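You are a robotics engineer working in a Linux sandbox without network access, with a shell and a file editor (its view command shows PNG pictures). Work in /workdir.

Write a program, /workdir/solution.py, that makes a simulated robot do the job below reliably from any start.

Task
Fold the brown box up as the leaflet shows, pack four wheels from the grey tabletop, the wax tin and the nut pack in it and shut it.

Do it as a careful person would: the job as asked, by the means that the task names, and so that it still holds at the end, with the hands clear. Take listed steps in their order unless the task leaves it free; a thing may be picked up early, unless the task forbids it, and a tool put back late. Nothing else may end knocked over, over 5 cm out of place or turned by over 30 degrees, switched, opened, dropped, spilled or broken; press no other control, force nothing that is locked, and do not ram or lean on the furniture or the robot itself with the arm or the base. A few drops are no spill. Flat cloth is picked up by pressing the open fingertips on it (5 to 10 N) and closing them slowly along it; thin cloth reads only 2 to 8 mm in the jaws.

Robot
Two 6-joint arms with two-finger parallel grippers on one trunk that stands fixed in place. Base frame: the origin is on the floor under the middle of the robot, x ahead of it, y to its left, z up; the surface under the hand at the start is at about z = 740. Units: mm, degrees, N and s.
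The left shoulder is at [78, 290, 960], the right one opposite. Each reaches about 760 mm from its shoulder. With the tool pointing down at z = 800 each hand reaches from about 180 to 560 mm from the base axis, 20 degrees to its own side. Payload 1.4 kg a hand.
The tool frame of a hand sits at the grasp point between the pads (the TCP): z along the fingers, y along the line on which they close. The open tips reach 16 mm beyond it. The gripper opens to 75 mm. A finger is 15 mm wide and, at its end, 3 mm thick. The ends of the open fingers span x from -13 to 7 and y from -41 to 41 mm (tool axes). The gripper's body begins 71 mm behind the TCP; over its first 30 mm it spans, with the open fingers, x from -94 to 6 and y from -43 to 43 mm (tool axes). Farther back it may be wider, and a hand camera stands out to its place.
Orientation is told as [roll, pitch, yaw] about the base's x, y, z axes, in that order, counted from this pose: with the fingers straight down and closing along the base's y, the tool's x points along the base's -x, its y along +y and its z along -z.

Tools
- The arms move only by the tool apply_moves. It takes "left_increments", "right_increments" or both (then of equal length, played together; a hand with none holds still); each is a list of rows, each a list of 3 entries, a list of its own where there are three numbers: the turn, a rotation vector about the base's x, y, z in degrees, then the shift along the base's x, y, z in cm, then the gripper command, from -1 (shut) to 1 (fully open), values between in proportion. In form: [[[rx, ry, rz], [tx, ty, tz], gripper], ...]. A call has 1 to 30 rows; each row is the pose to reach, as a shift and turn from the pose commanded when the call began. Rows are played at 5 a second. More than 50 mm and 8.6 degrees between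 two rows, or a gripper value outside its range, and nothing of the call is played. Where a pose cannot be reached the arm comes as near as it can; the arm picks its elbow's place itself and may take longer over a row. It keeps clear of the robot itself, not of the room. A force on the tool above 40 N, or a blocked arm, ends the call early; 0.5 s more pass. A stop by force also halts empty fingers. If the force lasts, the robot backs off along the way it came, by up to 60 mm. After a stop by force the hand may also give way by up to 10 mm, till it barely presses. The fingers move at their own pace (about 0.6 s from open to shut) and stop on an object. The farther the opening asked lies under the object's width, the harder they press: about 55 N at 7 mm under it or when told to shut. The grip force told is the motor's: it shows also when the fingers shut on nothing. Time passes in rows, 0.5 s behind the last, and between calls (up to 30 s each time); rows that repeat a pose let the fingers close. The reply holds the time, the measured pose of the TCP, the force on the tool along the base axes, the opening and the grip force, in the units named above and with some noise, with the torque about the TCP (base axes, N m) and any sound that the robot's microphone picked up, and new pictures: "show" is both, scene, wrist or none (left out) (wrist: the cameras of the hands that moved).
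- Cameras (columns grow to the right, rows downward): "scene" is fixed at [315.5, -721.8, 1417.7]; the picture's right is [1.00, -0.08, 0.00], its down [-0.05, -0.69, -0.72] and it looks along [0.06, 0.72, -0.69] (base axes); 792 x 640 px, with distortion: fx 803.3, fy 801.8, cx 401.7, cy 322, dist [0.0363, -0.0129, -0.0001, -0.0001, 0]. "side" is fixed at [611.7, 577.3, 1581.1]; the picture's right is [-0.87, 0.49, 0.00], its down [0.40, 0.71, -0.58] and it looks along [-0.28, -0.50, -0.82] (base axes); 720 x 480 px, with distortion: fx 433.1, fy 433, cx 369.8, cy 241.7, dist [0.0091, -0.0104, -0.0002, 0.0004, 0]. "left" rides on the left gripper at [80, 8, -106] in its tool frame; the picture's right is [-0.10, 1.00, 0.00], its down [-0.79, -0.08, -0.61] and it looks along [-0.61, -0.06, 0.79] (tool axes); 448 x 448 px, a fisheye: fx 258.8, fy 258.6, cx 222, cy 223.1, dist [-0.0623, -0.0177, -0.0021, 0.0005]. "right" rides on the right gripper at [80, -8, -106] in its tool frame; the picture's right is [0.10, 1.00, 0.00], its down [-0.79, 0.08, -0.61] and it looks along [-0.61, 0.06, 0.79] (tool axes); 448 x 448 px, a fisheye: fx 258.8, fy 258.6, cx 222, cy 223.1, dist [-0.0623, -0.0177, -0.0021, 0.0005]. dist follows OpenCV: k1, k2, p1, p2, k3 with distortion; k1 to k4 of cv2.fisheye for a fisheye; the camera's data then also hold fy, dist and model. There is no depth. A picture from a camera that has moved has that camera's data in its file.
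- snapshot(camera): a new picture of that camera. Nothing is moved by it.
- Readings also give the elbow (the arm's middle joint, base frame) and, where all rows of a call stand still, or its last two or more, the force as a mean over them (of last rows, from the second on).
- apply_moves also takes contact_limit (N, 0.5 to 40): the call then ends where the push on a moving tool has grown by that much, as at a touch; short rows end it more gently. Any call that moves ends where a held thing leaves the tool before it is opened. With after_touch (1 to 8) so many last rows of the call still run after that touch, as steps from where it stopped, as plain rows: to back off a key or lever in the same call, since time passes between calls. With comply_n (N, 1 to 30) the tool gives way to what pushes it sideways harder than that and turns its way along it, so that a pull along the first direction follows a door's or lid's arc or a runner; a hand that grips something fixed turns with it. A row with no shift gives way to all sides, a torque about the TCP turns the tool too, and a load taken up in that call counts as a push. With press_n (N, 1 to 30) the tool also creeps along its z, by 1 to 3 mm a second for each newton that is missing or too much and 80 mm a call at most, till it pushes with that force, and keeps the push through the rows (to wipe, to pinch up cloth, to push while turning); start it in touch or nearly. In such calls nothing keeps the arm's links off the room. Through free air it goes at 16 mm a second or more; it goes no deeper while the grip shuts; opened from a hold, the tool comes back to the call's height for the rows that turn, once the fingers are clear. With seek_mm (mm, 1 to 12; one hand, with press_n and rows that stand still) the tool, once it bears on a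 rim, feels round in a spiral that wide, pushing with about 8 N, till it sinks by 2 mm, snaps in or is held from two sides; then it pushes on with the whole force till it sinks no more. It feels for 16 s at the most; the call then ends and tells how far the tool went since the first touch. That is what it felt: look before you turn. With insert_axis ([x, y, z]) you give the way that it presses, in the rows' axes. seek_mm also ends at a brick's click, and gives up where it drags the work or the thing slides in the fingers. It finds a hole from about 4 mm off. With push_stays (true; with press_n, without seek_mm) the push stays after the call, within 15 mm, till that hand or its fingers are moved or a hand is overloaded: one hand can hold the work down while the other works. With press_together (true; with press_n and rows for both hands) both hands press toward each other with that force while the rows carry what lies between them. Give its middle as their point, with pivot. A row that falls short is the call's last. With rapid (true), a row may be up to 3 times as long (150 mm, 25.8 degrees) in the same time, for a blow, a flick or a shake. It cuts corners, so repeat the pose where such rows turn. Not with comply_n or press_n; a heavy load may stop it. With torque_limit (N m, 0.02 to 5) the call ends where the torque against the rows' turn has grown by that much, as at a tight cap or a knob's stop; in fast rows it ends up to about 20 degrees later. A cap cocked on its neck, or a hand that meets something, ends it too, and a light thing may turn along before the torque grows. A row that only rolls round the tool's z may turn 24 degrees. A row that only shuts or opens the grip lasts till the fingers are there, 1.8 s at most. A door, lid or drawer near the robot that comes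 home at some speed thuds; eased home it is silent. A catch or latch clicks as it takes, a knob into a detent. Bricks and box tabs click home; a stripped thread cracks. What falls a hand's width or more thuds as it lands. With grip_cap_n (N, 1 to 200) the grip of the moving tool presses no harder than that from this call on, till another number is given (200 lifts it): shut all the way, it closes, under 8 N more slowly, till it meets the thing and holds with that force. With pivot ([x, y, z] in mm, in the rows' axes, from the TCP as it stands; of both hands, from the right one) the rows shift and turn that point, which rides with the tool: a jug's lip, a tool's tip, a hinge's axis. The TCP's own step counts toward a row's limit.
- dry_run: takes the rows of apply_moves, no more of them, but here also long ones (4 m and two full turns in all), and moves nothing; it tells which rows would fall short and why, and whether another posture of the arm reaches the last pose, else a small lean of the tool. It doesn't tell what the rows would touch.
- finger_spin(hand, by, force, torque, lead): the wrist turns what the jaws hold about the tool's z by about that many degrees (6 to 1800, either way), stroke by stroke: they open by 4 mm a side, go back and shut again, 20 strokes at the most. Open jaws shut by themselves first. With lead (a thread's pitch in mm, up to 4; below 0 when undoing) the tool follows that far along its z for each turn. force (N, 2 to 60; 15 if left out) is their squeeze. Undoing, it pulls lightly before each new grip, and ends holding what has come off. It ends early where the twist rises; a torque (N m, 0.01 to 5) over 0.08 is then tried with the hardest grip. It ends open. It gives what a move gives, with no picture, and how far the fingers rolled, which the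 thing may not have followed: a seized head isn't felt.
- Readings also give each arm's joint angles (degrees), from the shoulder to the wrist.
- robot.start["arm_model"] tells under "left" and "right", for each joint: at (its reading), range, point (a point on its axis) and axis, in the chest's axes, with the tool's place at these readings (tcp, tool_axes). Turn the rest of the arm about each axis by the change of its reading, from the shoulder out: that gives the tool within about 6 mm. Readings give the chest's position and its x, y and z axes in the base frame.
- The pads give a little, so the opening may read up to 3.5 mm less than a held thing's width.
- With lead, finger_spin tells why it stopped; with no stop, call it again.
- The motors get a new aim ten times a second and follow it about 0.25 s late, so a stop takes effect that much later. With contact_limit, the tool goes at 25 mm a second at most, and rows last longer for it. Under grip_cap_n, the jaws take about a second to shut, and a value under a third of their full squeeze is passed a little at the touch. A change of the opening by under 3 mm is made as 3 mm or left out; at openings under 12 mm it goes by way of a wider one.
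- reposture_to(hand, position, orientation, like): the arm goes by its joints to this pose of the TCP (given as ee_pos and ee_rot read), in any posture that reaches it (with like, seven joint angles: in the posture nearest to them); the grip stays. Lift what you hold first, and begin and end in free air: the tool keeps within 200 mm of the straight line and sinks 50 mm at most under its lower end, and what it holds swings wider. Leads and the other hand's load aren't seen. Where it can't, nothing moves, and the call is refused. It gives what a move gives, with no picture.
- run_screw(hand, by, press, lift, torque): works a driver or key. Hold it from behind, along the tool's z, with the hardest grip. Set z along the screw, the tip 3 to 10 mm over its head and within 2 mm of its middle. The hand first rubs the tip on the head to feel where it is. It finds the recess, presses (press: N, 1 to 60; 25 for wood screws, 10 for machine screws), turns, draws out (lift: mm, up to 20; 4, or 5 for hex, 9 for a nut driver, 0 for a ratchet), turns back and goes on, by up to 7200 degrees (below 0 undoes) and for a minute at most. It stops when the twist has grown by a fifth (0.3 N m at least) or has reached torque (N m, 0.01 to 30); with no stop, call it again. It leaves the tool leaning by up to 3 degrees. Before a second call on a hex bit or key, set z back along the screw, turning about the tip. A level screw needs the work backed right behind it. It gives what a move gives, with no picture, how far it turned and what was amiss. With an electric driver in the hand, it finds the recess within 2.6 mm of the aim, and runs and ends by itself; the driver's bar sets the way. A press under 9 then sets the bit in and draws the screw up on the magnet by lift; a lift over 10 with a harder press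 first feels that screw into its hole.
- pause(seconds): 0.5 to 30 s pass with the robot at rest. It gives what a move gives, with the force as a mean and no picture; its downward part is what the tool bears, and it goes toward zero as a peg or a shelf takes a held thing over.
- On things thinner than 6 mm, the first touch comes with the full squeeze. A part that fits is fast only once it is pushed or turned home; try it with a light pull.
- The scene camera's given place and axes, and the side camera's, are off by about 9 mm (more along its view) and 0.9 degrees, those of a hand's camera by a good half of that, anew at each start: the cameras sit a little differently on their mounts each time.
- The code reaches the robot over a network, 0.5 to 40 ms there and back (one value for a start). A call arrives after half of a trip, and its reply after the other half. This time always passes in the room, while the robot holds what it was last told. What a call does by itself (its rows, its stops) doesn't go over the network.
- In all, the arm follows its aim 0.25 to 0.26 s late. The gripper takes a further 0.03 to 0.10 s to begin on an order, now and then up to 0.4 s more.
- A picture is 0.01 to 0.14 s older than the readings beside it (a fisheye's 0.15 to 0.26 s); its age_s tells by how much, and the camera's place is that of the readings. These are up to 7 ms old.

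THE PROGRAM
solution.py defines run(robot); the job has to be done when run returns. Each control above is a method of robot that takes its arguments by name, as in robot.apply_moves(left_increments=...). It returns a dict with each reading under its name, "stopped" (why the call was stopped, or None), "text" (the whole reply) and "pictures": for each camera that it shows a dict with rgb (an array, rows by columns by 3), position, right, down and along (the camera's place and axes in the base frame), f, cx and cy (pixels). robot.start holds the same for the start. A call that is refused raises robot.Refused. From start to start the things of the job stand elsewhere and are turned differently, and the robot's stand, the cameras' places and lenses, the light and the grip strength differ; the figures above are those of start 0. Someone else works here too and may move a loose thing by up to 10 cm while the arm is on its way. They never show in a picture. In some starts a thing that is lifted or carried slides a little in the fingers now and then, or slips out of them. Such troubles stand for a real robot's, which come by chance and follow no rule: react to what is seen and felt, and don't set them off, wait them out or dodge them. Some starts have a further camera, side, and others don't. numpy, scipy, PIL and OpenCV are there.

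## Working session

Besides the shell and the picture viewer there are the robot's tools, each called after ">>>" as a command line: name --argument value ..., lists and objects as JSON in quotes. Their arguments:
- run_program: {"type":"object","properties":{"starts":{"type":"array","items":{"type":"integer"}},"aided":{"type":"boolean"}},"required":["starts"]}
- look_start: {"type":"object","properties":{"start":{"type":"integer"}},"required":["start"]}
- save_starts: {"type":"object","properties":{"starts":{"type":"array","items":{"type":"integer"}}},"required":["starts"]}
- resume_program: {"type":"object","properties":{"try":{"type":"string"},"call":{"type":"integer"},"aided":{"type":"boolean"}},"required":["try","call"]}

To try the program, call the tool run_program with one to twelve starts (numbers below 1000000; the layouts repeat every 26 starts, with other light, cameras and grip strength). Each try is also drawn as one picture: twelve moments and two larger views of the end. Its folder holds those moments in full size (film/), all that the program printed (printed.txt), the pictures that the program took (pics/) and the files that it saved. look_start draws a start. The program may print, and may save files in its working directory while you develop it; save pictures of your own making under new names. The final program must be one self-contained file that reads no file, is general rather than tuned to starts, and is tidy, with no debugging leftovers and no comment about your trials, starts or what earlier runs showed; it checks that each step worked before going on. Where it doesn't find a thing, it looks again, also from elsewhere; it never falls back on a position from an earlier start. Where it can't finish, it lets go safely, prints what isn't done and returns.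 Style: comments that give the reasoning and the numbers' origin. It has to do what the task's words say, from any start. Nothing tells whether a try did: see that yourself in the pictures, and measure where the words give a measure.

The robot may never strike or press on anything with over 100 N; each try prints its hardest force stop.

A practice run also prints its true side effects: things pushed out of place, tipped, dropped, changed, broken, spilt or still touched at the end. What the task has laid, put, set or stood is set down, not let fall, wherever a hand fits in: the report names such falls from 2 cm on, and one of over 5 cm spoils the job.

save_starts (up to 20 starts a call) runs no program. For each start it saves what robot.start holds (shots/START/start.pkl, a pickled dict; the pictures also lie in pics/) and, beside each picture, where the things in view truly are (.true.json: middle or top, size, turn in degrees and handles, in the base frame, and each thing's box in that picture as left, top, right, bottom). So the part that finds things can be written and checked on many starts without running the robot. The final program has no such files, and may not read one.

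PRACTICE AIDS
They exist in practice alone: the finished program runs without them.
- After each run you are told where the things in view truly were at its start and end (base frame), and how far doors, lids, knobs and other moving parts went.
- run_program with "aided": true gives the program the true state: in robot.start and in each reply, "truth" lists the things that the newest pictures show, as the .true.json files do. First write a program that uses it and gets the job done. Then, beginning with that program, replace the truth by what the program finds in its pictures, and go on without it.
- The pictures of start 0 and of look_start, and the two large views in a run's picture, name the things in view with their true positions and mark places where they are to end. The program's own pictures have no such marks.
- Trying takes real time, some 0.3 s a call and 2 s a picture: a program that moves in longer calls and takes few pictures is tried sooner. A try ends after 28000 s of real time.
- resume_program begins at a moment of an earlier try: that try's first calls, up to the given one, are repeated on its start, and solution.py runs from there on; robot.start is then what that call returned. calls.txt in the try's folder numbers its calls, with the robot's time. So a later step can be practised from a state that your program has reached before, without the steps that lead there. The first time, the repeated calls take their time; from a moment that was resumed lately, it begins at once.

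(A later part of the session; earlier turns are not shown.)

```bash
cd /workdir && cat src/c_move.py src/d_work.py
```

```text
# ---------------------------------------------------------------- moving the hands

class Aim:
    """Where a hand is truly to be: a point of the tool at a place, pushing with a force (N) there."""

    def __init__(self, place, rot, opening, point=(0, 0, 0), push=(0, 0, 0)):
        self.place, self.rot, self.opening = A(place, float), rot, opening
        self.point, self.push = A(point, float), A(push, float)

    @property
    def tcp(self):
        return self.place - self.rot @ self.point

    def but(self, shift=(0, 0, 0), **changes):
        fields = dict(place=self.place + shift, rot=self.rot, opening=self.opening, point=self.point, push=self.push)
        return Aim(**{**fields, **changes})

    def turned(self, vector, centre):
        swing = turn(vector)
        return self.but(place=centre + swing @ (self.place - centre), rot=swing @ self.rot)

    def toward(self, goal, share):
        start = self.tcp + self.rot @ goal.point
        return Aim(start + share * (goal.place - start), turn(share * turn_vector(goal.rot @ self.rot.T)) @ self.rot,
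                   self.opening + share * (goal.opening - self.opening), goal.point, self.push + share * (goal.push - self.push))


class Arm:
    """Turns true aims into commands: undoes the reading error, and leads by friction and by the push wanted."""

    def __init__(self, hand, belief, reply):
        self.hand, self.belief = hand, belief
        self.restart(reply, reply[hand + "_opening"])

    def restart(self, reply, opening):
        """At the start and after a stop the robot's command is where the arm stands."""
        self.command = read_pose(reply, self.hand)
        self.joints, self.lead = read_joints(reply, self.hand), np.zeros(6)
        self.aim = Aim(*self.true_pose(reply), opening)

    def true_pose(self, reply):
        joints = inverse(self.hand, *read_pose(reply, self.hand))
        joints = read_joints(reply, self.hand) if joints is None else joints
        return forward(self.hand, joints + self.belief.joint_error(self.hand))[:2]

    def joints_for(self, aim):
        joints = inverse(self.hand, aim.tcp, aim.rot)
        if joint_margin(joints) < -6:
            raise Unfinished(f"the {self.hand} hand does not reach {aim.tcp.round()}")
        return joints - self.belief.joint_error(self.hand)

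    def force_for(self, miss):
        """The push that it takes to move the aim's point so much farther against the joints' give."""
        _, _, pivots, axes = forward(self.hand, self.joints)
        levers = np.cross(axes, self.aim.place - pivots)
        return np.linalg.solve(levers.T @ (levers / JOINT_STIFFNESS[:, None]) / 1000, miss)

    def command_for(self, aim, joints):
        self.lead = np.clip(self.lead + 4 * (joints - self.joints), -JOINT_LAG, JOINT_LAG)
        self.joints, self.aim = joints, aim
        _, _, pivots, axes = forward(self.hand, joints + self.belief.joint_error(self.hand))
        torques = rows_dot(np.cross(aim.place - pivots, aim.push), axes) / 1000
        wanted = joints + self.lead + np.degrees(torques / JOINT_STIFFNESS)
        return *forward(self.hand, np.clip(wanted, JOINT_RANGE[:, 0], JOINT_RANGE[:, 1]))[:2], aim.opening


class Hands:
    def __init__(self, robot, belief):
        self.robot, self.belief, self.reply, self.trouble = robot, belief, robot.start, None
        self.arms = {hand: Arm(hand, belief, self.reply) for hand in SIGN}
        self.stopped = set()

    def aim(self, hand):
        return self.arms[hand].aim

    def place(self, hand, point=(0, 0, 0)):
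        """Where that point of the tool truly is now."""
        tcp, rot = self.arms[hand].true_pose(self.reply)
        return tcp + rot @ A(point, float)

    def move(self, paths, speed=60, rest=0, show="none", **options):
        """Take each hand through its aims, in step, at up to speed mm/s. Returns whether nothing stopped them."""
        aims = {hand: [self.aim(hand)] for hand in paths}
        for k in range(max(map(len, paths.values()))):
            legs = {hand: (aims[hand][-1], path[min(k, len(path) - 1)]) for hand, path in paths.items()}
            count = int(np.ceil(max(self.rows_needed(*leg, speed) for leg in legs.values())))
            for hand, (start, goal) in legs.items():
                aims[hand] += [start.toward(goal, i / count) for i in range(1, count + 1)]
        joints = {hand: [self.arms[hand].joints_for(aim) for aim in aims[hand][1:]] for hand in paths}      # all must be in reach
        rows = {hand: list(map(self.arms[hand].command_for, aims[hand][1:], joints[hand])) for hand in paths}
        return self.play({hand: rows[hand] + rows[hand][-1:] * rest for hand in paths}, show, options)

    @staticmethod
    def rows_needed(start, goal, speed):
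        return max(1, np.linalg.norm(goal.tcp - start.tcp) / (speed / 5), np.linalg.norm(goal.push - start.push) / 5,
                   np.linalg.norm(turn_vector(goal.rot @ start.rot.T)) / min(7, speed / 10), abs(goal.opening - start.opening) / 25)

    def play(self, rows, show, options):
        """Send the rows, split so that no step passes 50 mm or 8.6 degrees and no call has over 30."""
        fine, last = {hand: [] for hand in rows}, {hand: self.arms[hand].command for hand in rows}
        for k in range(len(next(iter(rows.values())))):
            steps = {hand: (rows[hand][k][0] - last[hand][0], turn_vector(rows[hand][k][1] @ last[hand][1].T)) for hand in rows}
            parts = 1 + int(max(max(np.linalg.norm(shift) / 45, np.linalg.norm(swing) / 8) for shift, swing in steps.values()))
            for hand, (shift, swing) in steps.items():
                fine[hand] += [(last[hand][0] + shift * i / parts, turn(swing * i / parts) @ last[hand][1], rows[hand][k][2])
                               for i in range(1, parts + 1)]
                last[hand] = rows[hand][k]
        total = len(next(iter(fine.values())))
        for first in range(0, total, 30):
            call = {}
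            for hand in fine:
                tcp, rot = self.arms[hand].command
                call[hand + "_increments"] = [[turn_vector(r @ rot.T).tolist(), ((p - tcp) / 10).tolist(), float(np.clip(w / 37.5 - 1, -1, 1))]
                                              for p, r, w in fine[hand][first:first + 30]]
                self.arms[hand].command = fine[hand][first:first + 30][-1][:2]
            self.reply = self.robot.apply_moves(**call, show=show if first + 30 >= total else "none", **options)
            short = [line for line in self.reply["text"].splitlines() if "out of reach" in line]
            self.trouble = self.reply["stopped"] or "; ".join(short)
            if self.trouble:
                self.stopped = set(SIGN)
                for hand, arm in self.arms.items():
                    arm.restart(self.reply, fine[hand][first][2] if hand in fine else arm.aim.opening)
                return False
        return True

    def restate(self, hand):
        """Rows count from the robot's command, which after a stop is known only roughly. A move by the joints,
        in free air and to where the hand is meant to be anyway, sets it exactly."""
        if hand in self.stopped:
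            tcp, rot = self.arms[hand].command
            angles = Rotation.from_matrix(rot @ DOWN.T).as_euler("xyz", degrees=True)
            self.reply = self.robot.reposture_to(hand=hand, position=tcp.tolist(), orientation=angles.tolist(), like=self.reply[hand + "_joint angles"])
            self.stopped.remove(hand)

    def look(self, names):
        """New views from these cameras, taken at rest."""
        views = []
        for name in names:
            if name not in self.reply["pictures"]:
                self.reply = {**self.reply, "pictures": {**self.reply["pictures"], **self.robot.snapshot(camera=name)["pictures"]}}
            if name in SIGN:
                self.belief.arm_has_moved(name, read_joints(self.reply, name))
            views.append(self.belief.view(name, self.reply))
        return views


def tool_axes(yaw=0.0, lean=(0, 0)):
    """Fingers down and turned by yaw, then the wrist leant by so many degrees toward +x and +y."""
    return turn([-lean[1], lean[0], 0]) @ turn(yaw * Z) @ DOWN


# ---------------------------------------------------------------- small moves and looks

TIP = A([0.0, 0.0, 15.7])           # the middle between the fingers' ends, in tool axes
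HOME = {"left": A([290.0, 220.0, 960.0]), "right": A([290.0, -380.0, 960.0])}
HOLD = 16.0                         # N on the floor panel; twice what it takes to fold a wall
HAND_BALLS = len(hand_spheres(0)) + 5


def steps(first, last, size=10):
    return np.linspace(first, last, 2 + int(abs(last - first) / size))[1:]


def heading(hand, place):
    """The direction from the shoulder to that place."""
    return np.degrees(np.arctan2(place[1] - 300 * SIGN[hand], place[0] - 60))


def leaning(yaw, lean):
    """Fingers down, the wrist leant toward the camera's side, and all turned by yaw. The jaws stay level."""
    return turn(yaw * Z) @ turn(-lean * Y) @ DOWN


class Worker:
    def __init__(self, robot):
        self.belief = Belief()
        self.hands = Hands(robot, self.belief)
        self.fixed_cameras = [name for name in robot.start["pictures"] if name not in SIGN]

    def at(self, place, rot, opening, point=TIP, push=(0, 0, 0), panel="floor", angle=None, folds=()):
        """An aim given in the flat blank's coordinates, carried along by that panel (folded to that angle)."""
        angles = {**self.belief.angles(), **dict(folds), **({} if angle is None else {panel: angle})}
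        axes, shift = panel_frames(angles, *self.belief.box())[panel]
        return Aim(axes @ A(place, float) + shift, axes @ rot, opening, point, axes @ A(push, float))

    def way(self, vector):
        return self.belief.box()[0] @ A(vector, float)

    def angle(self, crease):
        return self.belief.angles()[crease]

    def opening(self, hand):
        return self.hands.reply[hand + "_opening"]

    def miss(self, hand):
        """From where the hand is to where it is meant to be."""
        aim = self.hands.aim(hand)
        return aim.place - self.hands.place(hand, aim.point)

    def tightness(self, hand, aim, obstacles=np.zeros((0, 3)), room=0):
        """How much clearance a pose lacks: to the joints' ends, a stretched elbow, the robot's base (kept clear, by
        the readings, below x = 163 and z = 850), the leaflet's corner of the table, and the obstacles. 0 if all is free."""
        joints = inverse(hand, aim.tcp, aim.rot)
        if joints is None:
            return 999
        read = joints - self.belief.joint_error(hand)
        x, _, z, radius = arm_spheres(hand, read, aim.opening)[:HAND_BALLS].T
        base = (np.maximum(x - 163, z - 850) - radius).min()
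        x, y, z, _ = arm_spheres(hand, joints, aim.opening)[:HAND_BALLS].T
        leaflet = (np.maximum(np.interp(y, [30, 130, 400], [600, 550, 490]) + 0.3 * (z - TABLE) - x, 30 - y) - radius).min()
        gap = (cdist(obstacles, np.c_[x, y, z]) - radius).min(initial=room)
        return np.maximum([3 * (10 - joint_margin(read)), 52 - joints[2], 2 * (15 - base), (10 - leaflet) / 4, 3 * (room - gap)], 0).sum()

    def go(self, hand, *aims, **options):
        self.both({hand: list(aims)}, **options)

    def both(self, paths, yielding=False, **options):
        """Card that yields between the jaws is taken for a lost load and stops the call: then go on to the last aims."""
        for _ in range(4):
            if self.hands.move(paths, **options):
                return
            if not (yielding and "left the tool" in self.hands.trouble):
                break
            paths = {hand: path[-1:] for hand, path in paths.items()}
        raise Unfinished("a move was stopped: " + self.hands.trouble)

    def travel(self, hand, goal, *then, height=None, **options):
        """Through free air by the joints, which never leaves the arm's reach. The way arches over the whole box,
        or else up to the height given and as much more as keeps the hand off the card."""
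        card, start = rim_points(self.belief.frames()), self.hands.aim(hand)
        height = card[:, 2].max() + 70 if height is None else TABLE + height

        def gap(aim):
            balls = hand_spheres(aim.opening)
            return (cdist(card, balls[:, :3] @ aim.rot.T + aim.tcp) - balls[:, 3]).min()

        first, last = self.hands.arms[hand].joints_for(start), self.hands.arms[hand].joints_for(goal)
        route, room = [], min(40, gap(start), gap(goal))
        for share in np.linspace(0, 1, 3 + int(np.abs(last - first).max() / 5))[1:-1]:
            tcp, rot = forward(hand, first + share * (last - first) + self.belief.joint_error(hand))[:2]
            aim = Aim(tcp, rot, start.opening + share * (goal.opening - start.opening))
            lift = max(0, min(height, *(end.tcp[2] + 2 * np.linalg.norm((tcp - end.tcp)[:2]) for end in (start, goal))) - tcp[2])
            lift += next((more for more in range(0, 130, 10) if gap(aim.but((lift + more) * Z)) >= room - 3), 0)
            while lift > 0 and joint_margin(inverse(hand, tcp + lift * Z, rot)) < 3:
                lift = max(0, lift - 5)
            route.append(aim.but(lift * Z))
        self.go(hand, *route, goal, *then, speed=200, **options)

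    def draw_back(self, hand, distance=50, opening=None):
        """Take the push off, open to that width and draw back along the fingers."""
        aim = self.hands.aim(hand).but(push=0 * Z)
        aim = aim if opening is None else aim.but(opening=opening)
        self.go(hand, aim, *[aim] * (opening is not None), aim.but(-distance * aim.rot[:, 2]), speed=120, yielding=True)

    def go_home(self, hand):
        if np.linalg.norm(self.hands.aim(hand).tcp - HOME[hand]) > 1:
            self.travel(hand, Aim(HOME[hand], DOWN, 75), grip_cap_n=200)
        self.hands.restate(hand)

    def withdraw(self, hand, distance=50, opening=None):
        self.draw_back(hand, distance, opening)
        self.go_home(hand)

    def let_go(self):
        """After a mishap: open a little, draw back along the fingers and go home, the right hand first."""
        for hand in ("right", "left"):
            for _ in range(3):
                try:
                    if np.linalg.norm(self.hands.aim(hand).tcp - HOME[hand]) > 30:
                        self.draw_back(hand, 60, min(75, self.opening(hand) + 20))
                    self.go_home(hand)
                    break
                except Unfinished as trouble:
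                    print(f"while the {hand} hand let go, {trouble}")

    def touch(self, hand, aim):
        """Come down on the aim's place and only then push: a blow at speed would stop the arm."""
        free = aim.but(push=0 * Z)
        self.travel(hand, free.but(70 * Z), free.but(12 * Z))
        self.go(hand, free.but(-4 * Z), speed=20)
        self.go(hand, aim.but(-Z))

    # ----- looking

    def look_from(self, hand, aim, **options):
        self.travel(hand, aim, rest=2, show="wrist", **options)
        return self.hands.look([hand])[0]

    def look_at(self, hand, target, height=170):
        """Point the fingers at the target from the shoulder's side, as near as the box and the other hand allow."""
        other, yaw = OTHER[hand], heading(hand, target)
        obstacles = np.vstack([rim_points(self.belief.frames()), arm_spheres(other, self.hands.arms[other].joints, 75)[:, :3]])
        aims = [Aim(target, leaning(yaw + more, lean), 75, (height + rise) / cos(lean) * Z)
                for rise in (0, 60, 120) for more in (0, 35, -35) for lean in (22, 8, 35)]
        return self.look_from(hand, min(aims, key=lambda aim: self.tightness(hand, aim, obstacles, 60)))

    def observe(self, hands=(), creases=(), moved=(8, 3)):
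        """Find the box anew with the fixed cameras and with these hands, which are free."""
        views = self.hands.look(self.fixed_cameras)
        for hand in hands:
            views.append(self.look_at(hand, self.belief.box()[1]))
            self.go_home(hand)
        self.belief.box_may_have_moved(*moved)
        return self.belief.track(views, creases)

    def survey(self):
        """Find the flat blank, and measure each arm's errors on it in three postures."""
        self.both({hand: [Aim([330, s * 150, 980], tool_axes(-s * 20), 75)] for hand, s in SIGN.items()}, speed=150, rest=2, show="both")
        views = self.hands.look(SIGN)
        for view in views:
            self.belief.measure_fingertips(view)
            self.go_home(view.name)
        views += self.hands.look(self.fixed_cameras)
        self.belief.assume_box(400, 0, 0, 30, 6)        # the search goes out from the middle of the table
        if self.belief.track(views, distance=300, angle=60) < 0.5:
            raise Unfinished("the flat box was not found")
        for hand, s in SIGN.items():
            for place, yaw, lean in (((60, s * 20, 110), -s * 60, (0, 0)), ((50, s * 90, 90), s * 20, (0, s * 25)), ((110, s * 40, 130), 0, (-15, 0))):
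                aim = self.at(place, tool_axes(yaw, lean), 75, (0, 0, 0))
                inward = -turn(heading(hand, aim.place) * Z) @ X
                aims = [aim.but(shift * inward) for shift in range(0, 300, 20)]
                view = self.look_from(hand, min(aims, key=lambda aim: self.tightness(hand, aim)))
                self.belief.measure_fingertips(view)
                self.belief.fit([view])
            self.go_home(hand)
```

```bash
cd /workdir && cat src/f_fold.py
```

```text
# ---------------------------------------------------------------- folding

WORK_PLACE = (385, -55, 0)          # x, y, yaw: both hands reach all round a box here, and stay clear of the leaflet
WRIST_TILT = {"left": 28, "right": 14}      # toward the robot: lets the wrist lean far over the box


def easy_axes(hand, place, yaw=0.0, outward=0.0):
    """Fingers down, but leant toward the shoulder where the arm would else be stretched out."""
    inward = unit([60 - place[0], 300 * SIGN[hand] - place[1]])
    for lean in range(0, 50, 5):
        rot = tool_axes(yaw, lean * inward + [0, SIGN[hand] * outward])
        joints = inverse(hand, place - rot @ TIP, rot)
        if joints is not None and joints[2] > 45:
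            break
    return rot


class Folder(Worker):
    def press(self, hand, x, y, force=HOLD):
        """Hold the box down with shut fingers."""
        spot = self.at((x, y, CARD), DOWN, 0, push=-force * Z)
        spot = spot.but(rot=easy_axes(hand, spot.place, outward=22))
        self.touch(hand, spot.but(point=TIP + X * (6.7 if spot.rot[2, 0] < 0 else -13)))

    def braced(self, hand, *aims, hold=-HOLD * Z, **options):
        """Move one hand while the other, which holds the box, leans against its push."""
        holder = self.hands.aim(OTHER[hand])
        paths = {hand: list(aims)}
        if hold is not None:
            paths[OTHER[hand]] = [holder.but(push=hold - aim.push * [1, 1, 0]) for aim in aims]
        self.both(paths, **options)

    def follow(self, hand, aims, most=14, **options):
        """Go through the aims against springy card, adding to their push what each miss shows to be lacking."""
        extra = np.zeros(3)
        for aim in aims:
            for _ in range(4):
                push = aim.push + extra
                push *= min(1, most / (np.linalg.norm(push) + 1e-9))
                self.braced(hand, aim.but(push=push), yielding=True, **options)
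                extra = push - aim.push + np.clip(0.7 * self.hands.arms[hand].force_for(self.miss(hand)), -2, 2)
                if np.linalg.norm(self.miss(hand)) < 6:
                    break

    def pinch(self, hand, what, thickness=CARD, anchor=True):
        """Shut the jaws, check that they hold card, and take the place where the hand has come to rest as its aim."""
        aim = self.hands.aim(hand).but(opening=0)
        self.go(hand, aim, rest=3, yielding=True)
        if not 0.3 * thickness < self.opening(hand) < thickness + 3:
            raise Unfinished(f"the {hand} hand missed the {what}")
        if anchor:
            self.go(hand, aim.but(place=self.hands.place(hand, aim.point)))

    def roll(self, hand, crease, end, push=-3 * Z, **options):
        """Swing the pinched card about its crease. The slight push keeps the crease on the table."""
        (axes, shift), start = self.belief.frames()[crease], self.angle(crease)
        axis, pivot = axes @ PANELS[crease].axis, axes @ PANELS[crease].pivot + shift
        aim = self.hands.aim(hand).but(push=push)
        self.go(hand, *[aim.turned(axis * (angle - start), pivot) for angle in steps(start, end)], **options)
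        self.belief.assume_crease(crease, end, 3)

    # ----- moving the box

    def is_near(self, pose, within=(18, 18, 5)):
        return (np.abs(self.belief.x[POSE] - pose) < within).all()

    def lifting_place(self):
        """Where the right hand reaches the flat blank's back ear and also, clear of the robot's base, the middle of its side."""
        yaw = self.belief.x[YAW]
        return A([np.interp(yaw, [-32, -5, 14], [440, 378, 336]), -45, yaw])

    def carry_box(self, hand, pose, push=0 * Z):
        """Slide the box to that x, y and yaw with the hand that holds it."""
        change = pose - self.belief.x[POSE]
        aim, middle = self.hands.aim(hand).but(push=push), self.belief.box()[1]
        self.go(hand, *[aim.turned(change[2] * share * Z, middle).but(share * change * [1, 1, 0]) for share in steps(0, 1, 0.13)], rest=1)
        self.belief.x[POSE] += change

    def drag_blank(self):
        """The open fingertips hold better on the card than the card on the table (friction 0.7), so they can slide it."""
        middle = self.at((55, 0, CARD), DOWN, 75).place        # about the centre of its weight
        hand = "right" if middle[1] < 0 else "left"
        spot = Aim(middle, leaning(heading(hand, middle), 15), 75, TIP + 6.7 * X, -9 * Z)
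        way = self.lifting_place() - self.belief.x[POSE]
        self.touch(hand, spot)
        self.carry_box(hand, self.belief.x[POSE] + way, spot.push + 0.7 * 9 * unit(way))
        self.go(hand, self.hands.aim(hand).but(place=self.hands.place(hand, spot.point), push=spot.push))
        self.withdraw(hand)

    def tip_box(self, hand, angle, x):
        """Pitch the box about a line across it, by the pinched wall. Returns the aims that lower it again."""
        aim = self.hands.aim(hand).but(push=0 * Z)
        aims = [aim.turned(self.way(Y) * a, self.at((x, 0, 0), DOWN, 0).place) for a in np.linspace(0, angle, 4)]
        self.go(hand, *aims, rest=1)
        return aims[::-1]

    def hold_front(self, flipped, y, height=16):
        """The double front wall is a rigid handle for the whole box. The wrist's range lets the left hand
        hold it at yaws of 60 to -55 degrees, and flipped at -20 to -200."""
        grip = self.at((-HALF_X + CARD, y, height), tool_axes(90 if flipped else -90), 40)
        self.travel("left", grip.but(70 * Z), grip.but(40 * Z), height=125)
        self.go("left", grip)
        self.pinch("left", "front wall", 10)

    def take_box_to(self, pose):
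        """Bring the box there and go on holding it, bearing down as if on the floor panel behind the front wall."""
        if self.belief.x[YAW] > -30:
            self.hold_front(False, 25)
            self.carry_box("left", (350, 15, -50))
            self.withdraw("left", 70, 35)
            self.observe(["left"])
        self.hold_front(True, -68)
        self.carry_box("left", pose)
        self.observe(["right"])

    def bear_down(self):
        """The hand on the front wall presses as if on the floor panel behind it."""
        aim, spot = self.hands.aim("left"), self.at((-35, -25, 16), DOWN, 0).place
        self.go("left", aim.but(place=spot, point=(spot - aim.tcp) @ aim.rot, push=-HOLD * Z))

    # ----- the sides

    def side_pinch(self, side, angle, opening, x=0, depth=25, tilt=None):
        """The fingers astride a side wall, their ends so far down from its upper edge."""
        s = SIGN[side]
        rot = turn(-s * 90 * X) @ turn(-(WRIST_TILT[side] if tilt is None else tilt) * Y) @ DOWN
        return self.at((x, s * (HALF_Y + WALL - depth), CARD / 2), rot, opening, panel=side + " side", angle=angle)

    def take_side(self, side, **where):
        self.travel(side, self.side_pinch(side, None, 36, depth=-25, **where))
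        self.go(side, self.side_pinch(side, None, 36, **where))
        self.pinch(side, side + " side")

    def hold_right_side(self):
        """Pinch the right side, and slide the box to the work place by it."""
        self.take_side("right")
        if not self.is_near(WORK_PLACE):
            self.roll("right", "right side", 85, 0 * Z)
            self.carry_box("right", WORK_PLACE)
            self.observe(["left"])

    def set_side(self, side):
        """Card keeps about 0.6 of the angle to which it was held, so the wall is folded over till its ears touch."""
        self.roll(side, side + " side", 140, rest=40)
        self.roll(side, side + " side", 85, 0 * Z)
        self.withdraw(side, opening=30)
        self.belief.assume_crease(side + " side", 82, 3)

    def lift_back_ear(self):
        """No finger gets under flat card. But a finger's corner, pushed on the cut edge of the small
        back ear, lifts it by friction; the ear then stays up by some 20 degrees."""
        rot = turn(14.6 * Z) @ turn(12 * X) @ turn(-5 * Y) @ DOWN        # one corner of one finger leads
        corner, edge, out = A([6.7, -20, 15.7]), A([124.2, -154, 0]), A([0.447, -0.894, 0])

        def on_ear(gap, push, angle=0, rise=0):
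            aim = self.at(edge + gap * out, DOWN, 40, corner, push, "right back ear", angle)
            return aim.but(rise * Z, rot=self.way(rot))

        self.travel("right", on_ear(10, 0 * Z, rise=40), on_ear(6, 0 * Z, rise=8))
        self.go("right", on_ear(3, -Z), speed=25)
        self.go("right", on_ear(-3, -5.5 * out - Z), speed=10)
        self.go("right", *[on_ear(-3, -5.5 * out + Z * min(2, a / 12), a, 1.5 + min(4, a / 6)) for a in steps(0, 48, 8)], speed=50, rest=8)
        self.go("right", self.hands.aim("right").but(self.way([6, -25, -5]), push=0 * Z))
        self.belief.assume_crease("right back ear", 20, 8)

    def raise_right_side(self):
        """The lower finger goes under the raised ear. Shutting the jaws on it swings the side up."""
        rot, corner = turn(45 * X) @ DOWN, A([6.7, -27.5, 15.7])
        self.travel("right", self.at((104, -178, 30), rot, 55, corner), self.at((104, -170, 6), rot, 55, corner), height=40)
        self.go("right", self.at((104, -146, 5), rot, 55, corner), speed=30)
        self.go("right", self.at((104, -142, 7), rot, 40, A([6.7, -20, 15.7])), self.side_pinch("right", 45, 0, 111, 22, 0), speed=30, yielding=True)
        self.pinch("right", "right back ear")
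        self.belief.assume_crease("right side", 45, 6)
        self.withdraw("left")
        self.roll("right", "right side", 90, rest=8)
        self.roll("right", "right side", 50, 0 * Z)
        self.draw_back("right", opening=30)
        self.belief.assume_crease("right side", 45, 6)
        self.belief.assume_crease("right back ear", 5, 8)

    def fold_right_side(self):
        if self.angle("right side") < 25:
            self.press("left", 0, 20)
            if self.angle("right back ear") < 15:
                self.lift_back_ear()
            self.raise_right_side()
            self.observe(["right"], ["right side"])
        self.hold_right_side()
        self.set_side("right")

    def raise_left_side(self):
        """The right hand tips the blank's front up, so that the left hand's lower finger gets under the left side."""
        self.hold_right_side()
        lower = self.tip_box("right", 10, 150)
        rot, corner = self.way(np.eye(3)).T @ self.side_pinch("left", 45, 0).rot, A([6.7, 37.5, 15.7])
        self.travel("left", self.at((-45, 215, 60), rot, 75, corner), self.at((-45, 190, 7), rot, 75, corner))
        self.go("left", self.at((-45, 140, 6), rot, 75, corner))
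        self.go("right", *lower)
        self.go("left", self.side_pinch("left", 45, 0, -35), speed=30, yielding=True)
        self.pinch("left", "left side")
        self.withdraw("right", opening=30)
        self.belief.assume_crease("left side", 45, 6)

    def fold_left_side(self):
        if self.angle("left side") < 25:
            self.raise_left_side()
        else:
            self.take_side("left")
        self.set_side("left")

    # ----- the ears

    def fold_ear(self, side, end):
        """The inner finger sweeps the ear round, then the jaws fold it nearly flat against its wall."""
        s, name = SIGN[side], f"{side} {end} ear"
        ahead = 1 if end == "back" else -1
        if end == "back" and not self.is_near((345, -85, 0), (25, 25, 8)):
            self.hold_front(False, 25)
            self.carry_box("left", (345, -85, 0))
            self.withdraw("left", 70, 35)
            self.observe(SIGN)
        rot = self.side_pinch(side, None, 0, tilt=10 if end == "back" else 5).rot

        def against(angle, opening, gap=0):
            # A finger touches the ear's upper edge 15 mm behind its end, with its straight or its sloping side.
            point = (6.7 if end == "back" else -28, -s * (opening / 2 + 2), 0.7)
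            return self.at((ahead * (78.5 + 40), s * 159, -2 - gap), DOWN, opening, point, panel=name, angle=angle).but(rot=rot)

        def closing(angle):
            return against(angle, min(70, 6 + 40 * sin(angle) + (162 - angle)))

        start = self.angle(name)
        self.press(OTHER[side], 10, -s * 50, 10)
        self.travel(side, against(start, 70, 12).but(45 * Z), against(start, 70, 12), height=130)
        self.go(side, *[against(a, 70) for a in steps(start, 130)], *map(closing, steps(130, 162)), speed=80, rest=25, yielding=True)
        self.go(side, *map(closing, steps(162, 80)), speed=120, yielding=True)
        self.go(side, self.hands.aim(side).but(45 * Z), speed=120)
        self.belief.assume_crease(name, 86, 6)
        self.withdraw(OTHER[side])
        self.go_home(side)

    # ----- the front wall

    def on_front_flap(self, wall, top, inner, lean, opening, force, reach=172, y=25):
        """The left hand's farther fingertip on the outside of the inner wall, with the three creases at these angles."""
        axes, shift = panel_frames({"front wall": wall, "wall top": top, "inner wall": inner})["inner wall"]
        corner = np.interp(wall + top + inner, [160, 200], [3, 0])
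        return self.at(axes @ A([-reach, y, 0]) + shift, tool_axes(-90, (-lean, 0)), opening, (0, opening / 2 + corner, TIP[2]), force * axes[:, 2])

    def raise_front_wall(self):
        self.take_side("right", x=15, tilt=-20)
        self.roll("right", "right side", 93, 0 * Z)
        self.carry_box("right", (430, -70, -50))
        self.observe(["left"])
        held = self.hands.aim("right")
        self.tip_box("right", 9, 150)
        low = self.at((-155, 25, 14), tool_axes(-90, (-45, 0)), 0)
        self.travel("left", low.but(self.way([-50, 0, 60])), low.but(self.way([-45, 0, 3])))
        self.go("left", low)
        under = self.on_front_flap(14, 7, 6, 45, 0, 2.5, 152)
        self.both({"right": [held.but(push=-5 * Z - under.push * [1, 1, 0])], "left": [under]}, speed=40)
        self.braced("left", under)
        self.braced("left", *[self.on_front_flap(angle, 8, 7, 45, max(0, angle - 45), 3.5, 158) for angle in steps(14, 88)])
        for name, angle in (("front wall", 89), ("wall top", 6), ("inner wall", 5), ("left front ear", 90), ("right front ear", 90)):
            self.belief.assume_crease(name, angle, 3)
        self.belief.box_may_have_moved(6, 2)
        self.belief.fit(self.hands.look([*self.fixed_cameras, "left"]))

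    def roll_front_wall(self):
        def bent(bend):
            top = min(max(bend - 15, bend / 2), 98)
            lean = np.interp(bend, [20, 45, 80, 110, 125], [45, 35, 18, 5, 0])
            tip = self.on_front_flap(90, top, bend - top, lean, 0, 0, 173)
            span = (tip.place - self.at((-HALF_X - CARD / 2, 0, 0), DOWN, 0).place) @ self.way(X)
            aim = self.on_front_flap(90, top, bend - top, lean, span / cos(lean) + np.interp(bend, [30, 85, 110], [30, 5, 0]),
                                     np.interp(bend, [12, 36], [3, 7]), 173)
            return aim.but(push=aim.push + self.way(X) * max(0, 3.5 - aim.push @ self.way(X)))

        def astride(opening, height, down):
            return self.at((-HALF_X - CARD / 2, 25, height), tool_axes(-90), opening, (0, -opening / 2, TIP[2]), (2, 0, -down))

        self.belief.assume_crease("right side", 93, 2)
        self.roll("right", "right side", 89, -5 * Z)
        self.follow("left", map(bent, range(12, 121, 12)))
        self.follow("left", [astride(36, 24, 8), astride(32, 15, 8)], most=18)
        for opening in (24, 16, 0):
            self.braced("left", astride(max(opening, 9), 17, 4).but(opening=opening), yielding=True, rest=3)
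        aim = self.hands.aim("left")
        self.go("left", aim, grip_cap_n=14, rest=5, yielding=True)
        self.go("left", aim.but(push=-28 * Z), rest=8, yielding=True)
        self.go("left", aim.but(push=-2 * Z), grip_cap_n=200, rest=2, yielding=True)
        for name, angle in (("front wall", 90), ("wall top", 85), ("inner wall", 95), ("right side", 88), ("left side", 88)):
            self.belief.assume_crease(name, angle, 2)

    def fold_front_wall(self):
        self.raise_front_wall()
        self.roll_front_wall()
        self.withdraw("right", opening=30)
        self.draw_back("left", 70, 35)
        self.touch("left", self.at((-HALF_X + CARD, 0, WALL + CARD), DOWN, 0, TIP - 3 * X, -26 * Z))
        self.go("left", self.hands.aim("left"), rest=15)
        self.withdraw("left")

    # ----- the lid

    def flap_pinch(self, opening, wall, flap, tilt=20, push=(0, 0, 0)):
        """The right hand's fingers astride the flap's free edge; the push is given in the lid's axes."""
        along, across = A([-cos(tilt), sin(tilt), 0]), A([-sin(tilt), -cos(tilt), 0])
        folds = {"back wall": wall, "lid flap": flap}
        aim = self.at((303, -10, CARD / 2), np.c_[across, np.cross(along, across), along], opening, panel="lid flap", folds=folds)
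        return aim.but(push=self.way(turn(-wall * Y) @ A(push, float)))

    def raise_lid(self):
        """Tipping the box lifts the lid's end to where it can be pinched. A pull along the lid keeps its
        own crease straight, so that only the back wall's folds."""
        self.take_box_to((365, 0, -80))
        lower = self.tip_box("left", -21, -HALF_X)
        edge = self.at((-HALF_X, 0, 0), DOWN, 0).place
        first = self.flap_pinch(75, -3, 12).turned(self.way(Y) * -21, edge)
        self.travel("right", first.but(-60 * first.rot[:, 2]), first, height=200)
        self.pinch("right", "lid flap")
        self.both({"left": lower[1:], "right": [self.flap_pinch(0, wall, 12).turned(self.way(Y) * (wall - 21), edge) for wall in (7, 14, 21)]})
        self.bear_down()
        self.go("right", *[self.flap_pinch(0, wall, 18 - wall / 3, push=(4, 0, 1.8)) for wall in steps(21, 91)], speed=100, rest=25, yielding=True)
        self.go("right", *[self.flap_pinch(0, wall, 0) for wall in steps(91, 42)], speed=100, yielding=True)
        self.belief.assume_crease("back wall", 35, 5)
        self.belief.assume_crease("lid", 0, 3)
        self.belief.assume_crease("lid flap", 0, 5)
        self.withdraw("right", 50, 40)
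        self.withdraw("left", 70, 35)

    def fold_wing(self, side):
        """The fingers come along the crease from the lid's free end, so that a roll of the wrist folds the wing."""
        s, name, tilt = SIGN[side], side + " lid wing", 10
        along, across = A([-cos(tilt), -s * sin(tilt), 0]), A([sin(tilt), -s * cos(tilt), 0])

        def astride(angle, opening, folds={"back wall": 55}):
            return self.at((247, s * 132, CARD / 2), np.c_[across, np.cross(along, across), along], opening, (6.7, 0, TIP[2]),
                           panel=name, angle=angle, folds=folds)

        self.take_box_to((490, -27, -112) if side == "right" else (450, -15, -127))
        self.bear_down()
        start = max(35, self.angle(name))
        first = astride(start, 70, {}).but(rot=astride(start, 70, {"back wall": 53, "lid": 0}).rot)
        self.travel("right", first.but(-95 * first.rot[:, 2]), first, height=280)
        self.pinch("right", name, anchor=False)
        self.go("right", *[astride(angle, 0) for angle in steps(start, 160)], rest=40, yielding=True)
        self.go("right", *[astride(angle, 0) for angle in steps(160, 90)], yielding=True)
        self.belief.assume_crease(name, 90, 4)
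        self.withdraw("right", 70, 30)
        self.withdraw("left", 70, 35)

    def fold_flap(self, most=125):
        self.take_box_to((385, -15, -75))
        self.bear_down()
        wall, start = self.angle("back wall"), max(5, self.angle("lid flap"))
        first = self.flap_pinch(50, wall, start, 40)
        self.travel("right", first.but(-60 * first.rot[:, 2]), first, height=280)
        self.pinch("right", "lid flap", anchor=False)
        self.go("right", *[self.flap_pinch(0, max(wall - angle / 3, 32), angle, 40) for angle in steps(start, most)], rest=20, yielding=True)
        self.go("right", *[self.flap_pinch(0, wall, 0.56 * most, 40)], yielding=True)
        self.belief.assume_crease("lid flap", 0.57 * most, 5)
        self.withdraw("right", 60, 30)
        self.withdraw("left", 70, 35)

    def move_box(self, pose):
        """With the fingers' ends above what lies in the box."""
        self.hold_front(True, -30, 33)
        self.carry_box("left", pose)
        self.withdraw("left", 60, 35)

    def shut_lid(self):
        def shoehorn(lean):
            return self.at((-HALF_X - CARD / 2, -45, WALL + CARD), tool_axes(180, (-lean, 0)), 30, (-7, 0, TIP[2]), (0, 0, -20))

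        def on_lid(wall, lid, force, gap=0):
            aim = self.at((131.3 + 75, 55, -gap), DOWN, 0, TIP - 3 * X, (0, 0, force), "lid", lid, {"back wall": wall})
            return aim.but(rot=self.way(turn(12 * Z) @ tool_axes(90, (np.interp(wall + lid, [33, 90, 180], [78, 52, 25]), 0))))

        self.touch("left", shoehorn(35))
        wall, lid = self.angle("back wall"), self.angle("lid")
        first = on_lid(wall, lid, 0, 15)
        self.travel("right", first.but(-90 * first.rot[:, 2]), first, height=110)
        self.go("right", *[on_lid(wall + share * (90 - wall), lid, 2.7 * share) for share in steps(0, 1, 0.17)])
        self.follow("right", [on_lid(90, angle, min(4.5, 2.5 + angle / 15)) for angle in (15, 30, 40, 48, 56, 63) if angle > lid], most=9, hold=None)
        self.go("left", *map(shoehorn, (25, 15, 5, -2)), rest=2)
        self.follow("right", [on_lid(90, 74, 5)], most=9, hold=None)
        self.go("right", on_lid(90, 80, 7))
        self.go("left", shoehorn(15), shoehorn(35))
        self.go("left", shoehorn(35).but(self.way([-25, 0, 12]), push=0 * Z))
        self.withdraw("left", 40)
        self.go("right", on_lid(90, 90, 14), rest=25)
        self.belief.assume_crease("back wall", 88, 3)
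        self.belief.assume_crease("lid", 92, 3)
        self.belief.assume_crease("lid flap", 88, 2)
        self.withdraw("right", 60)
```

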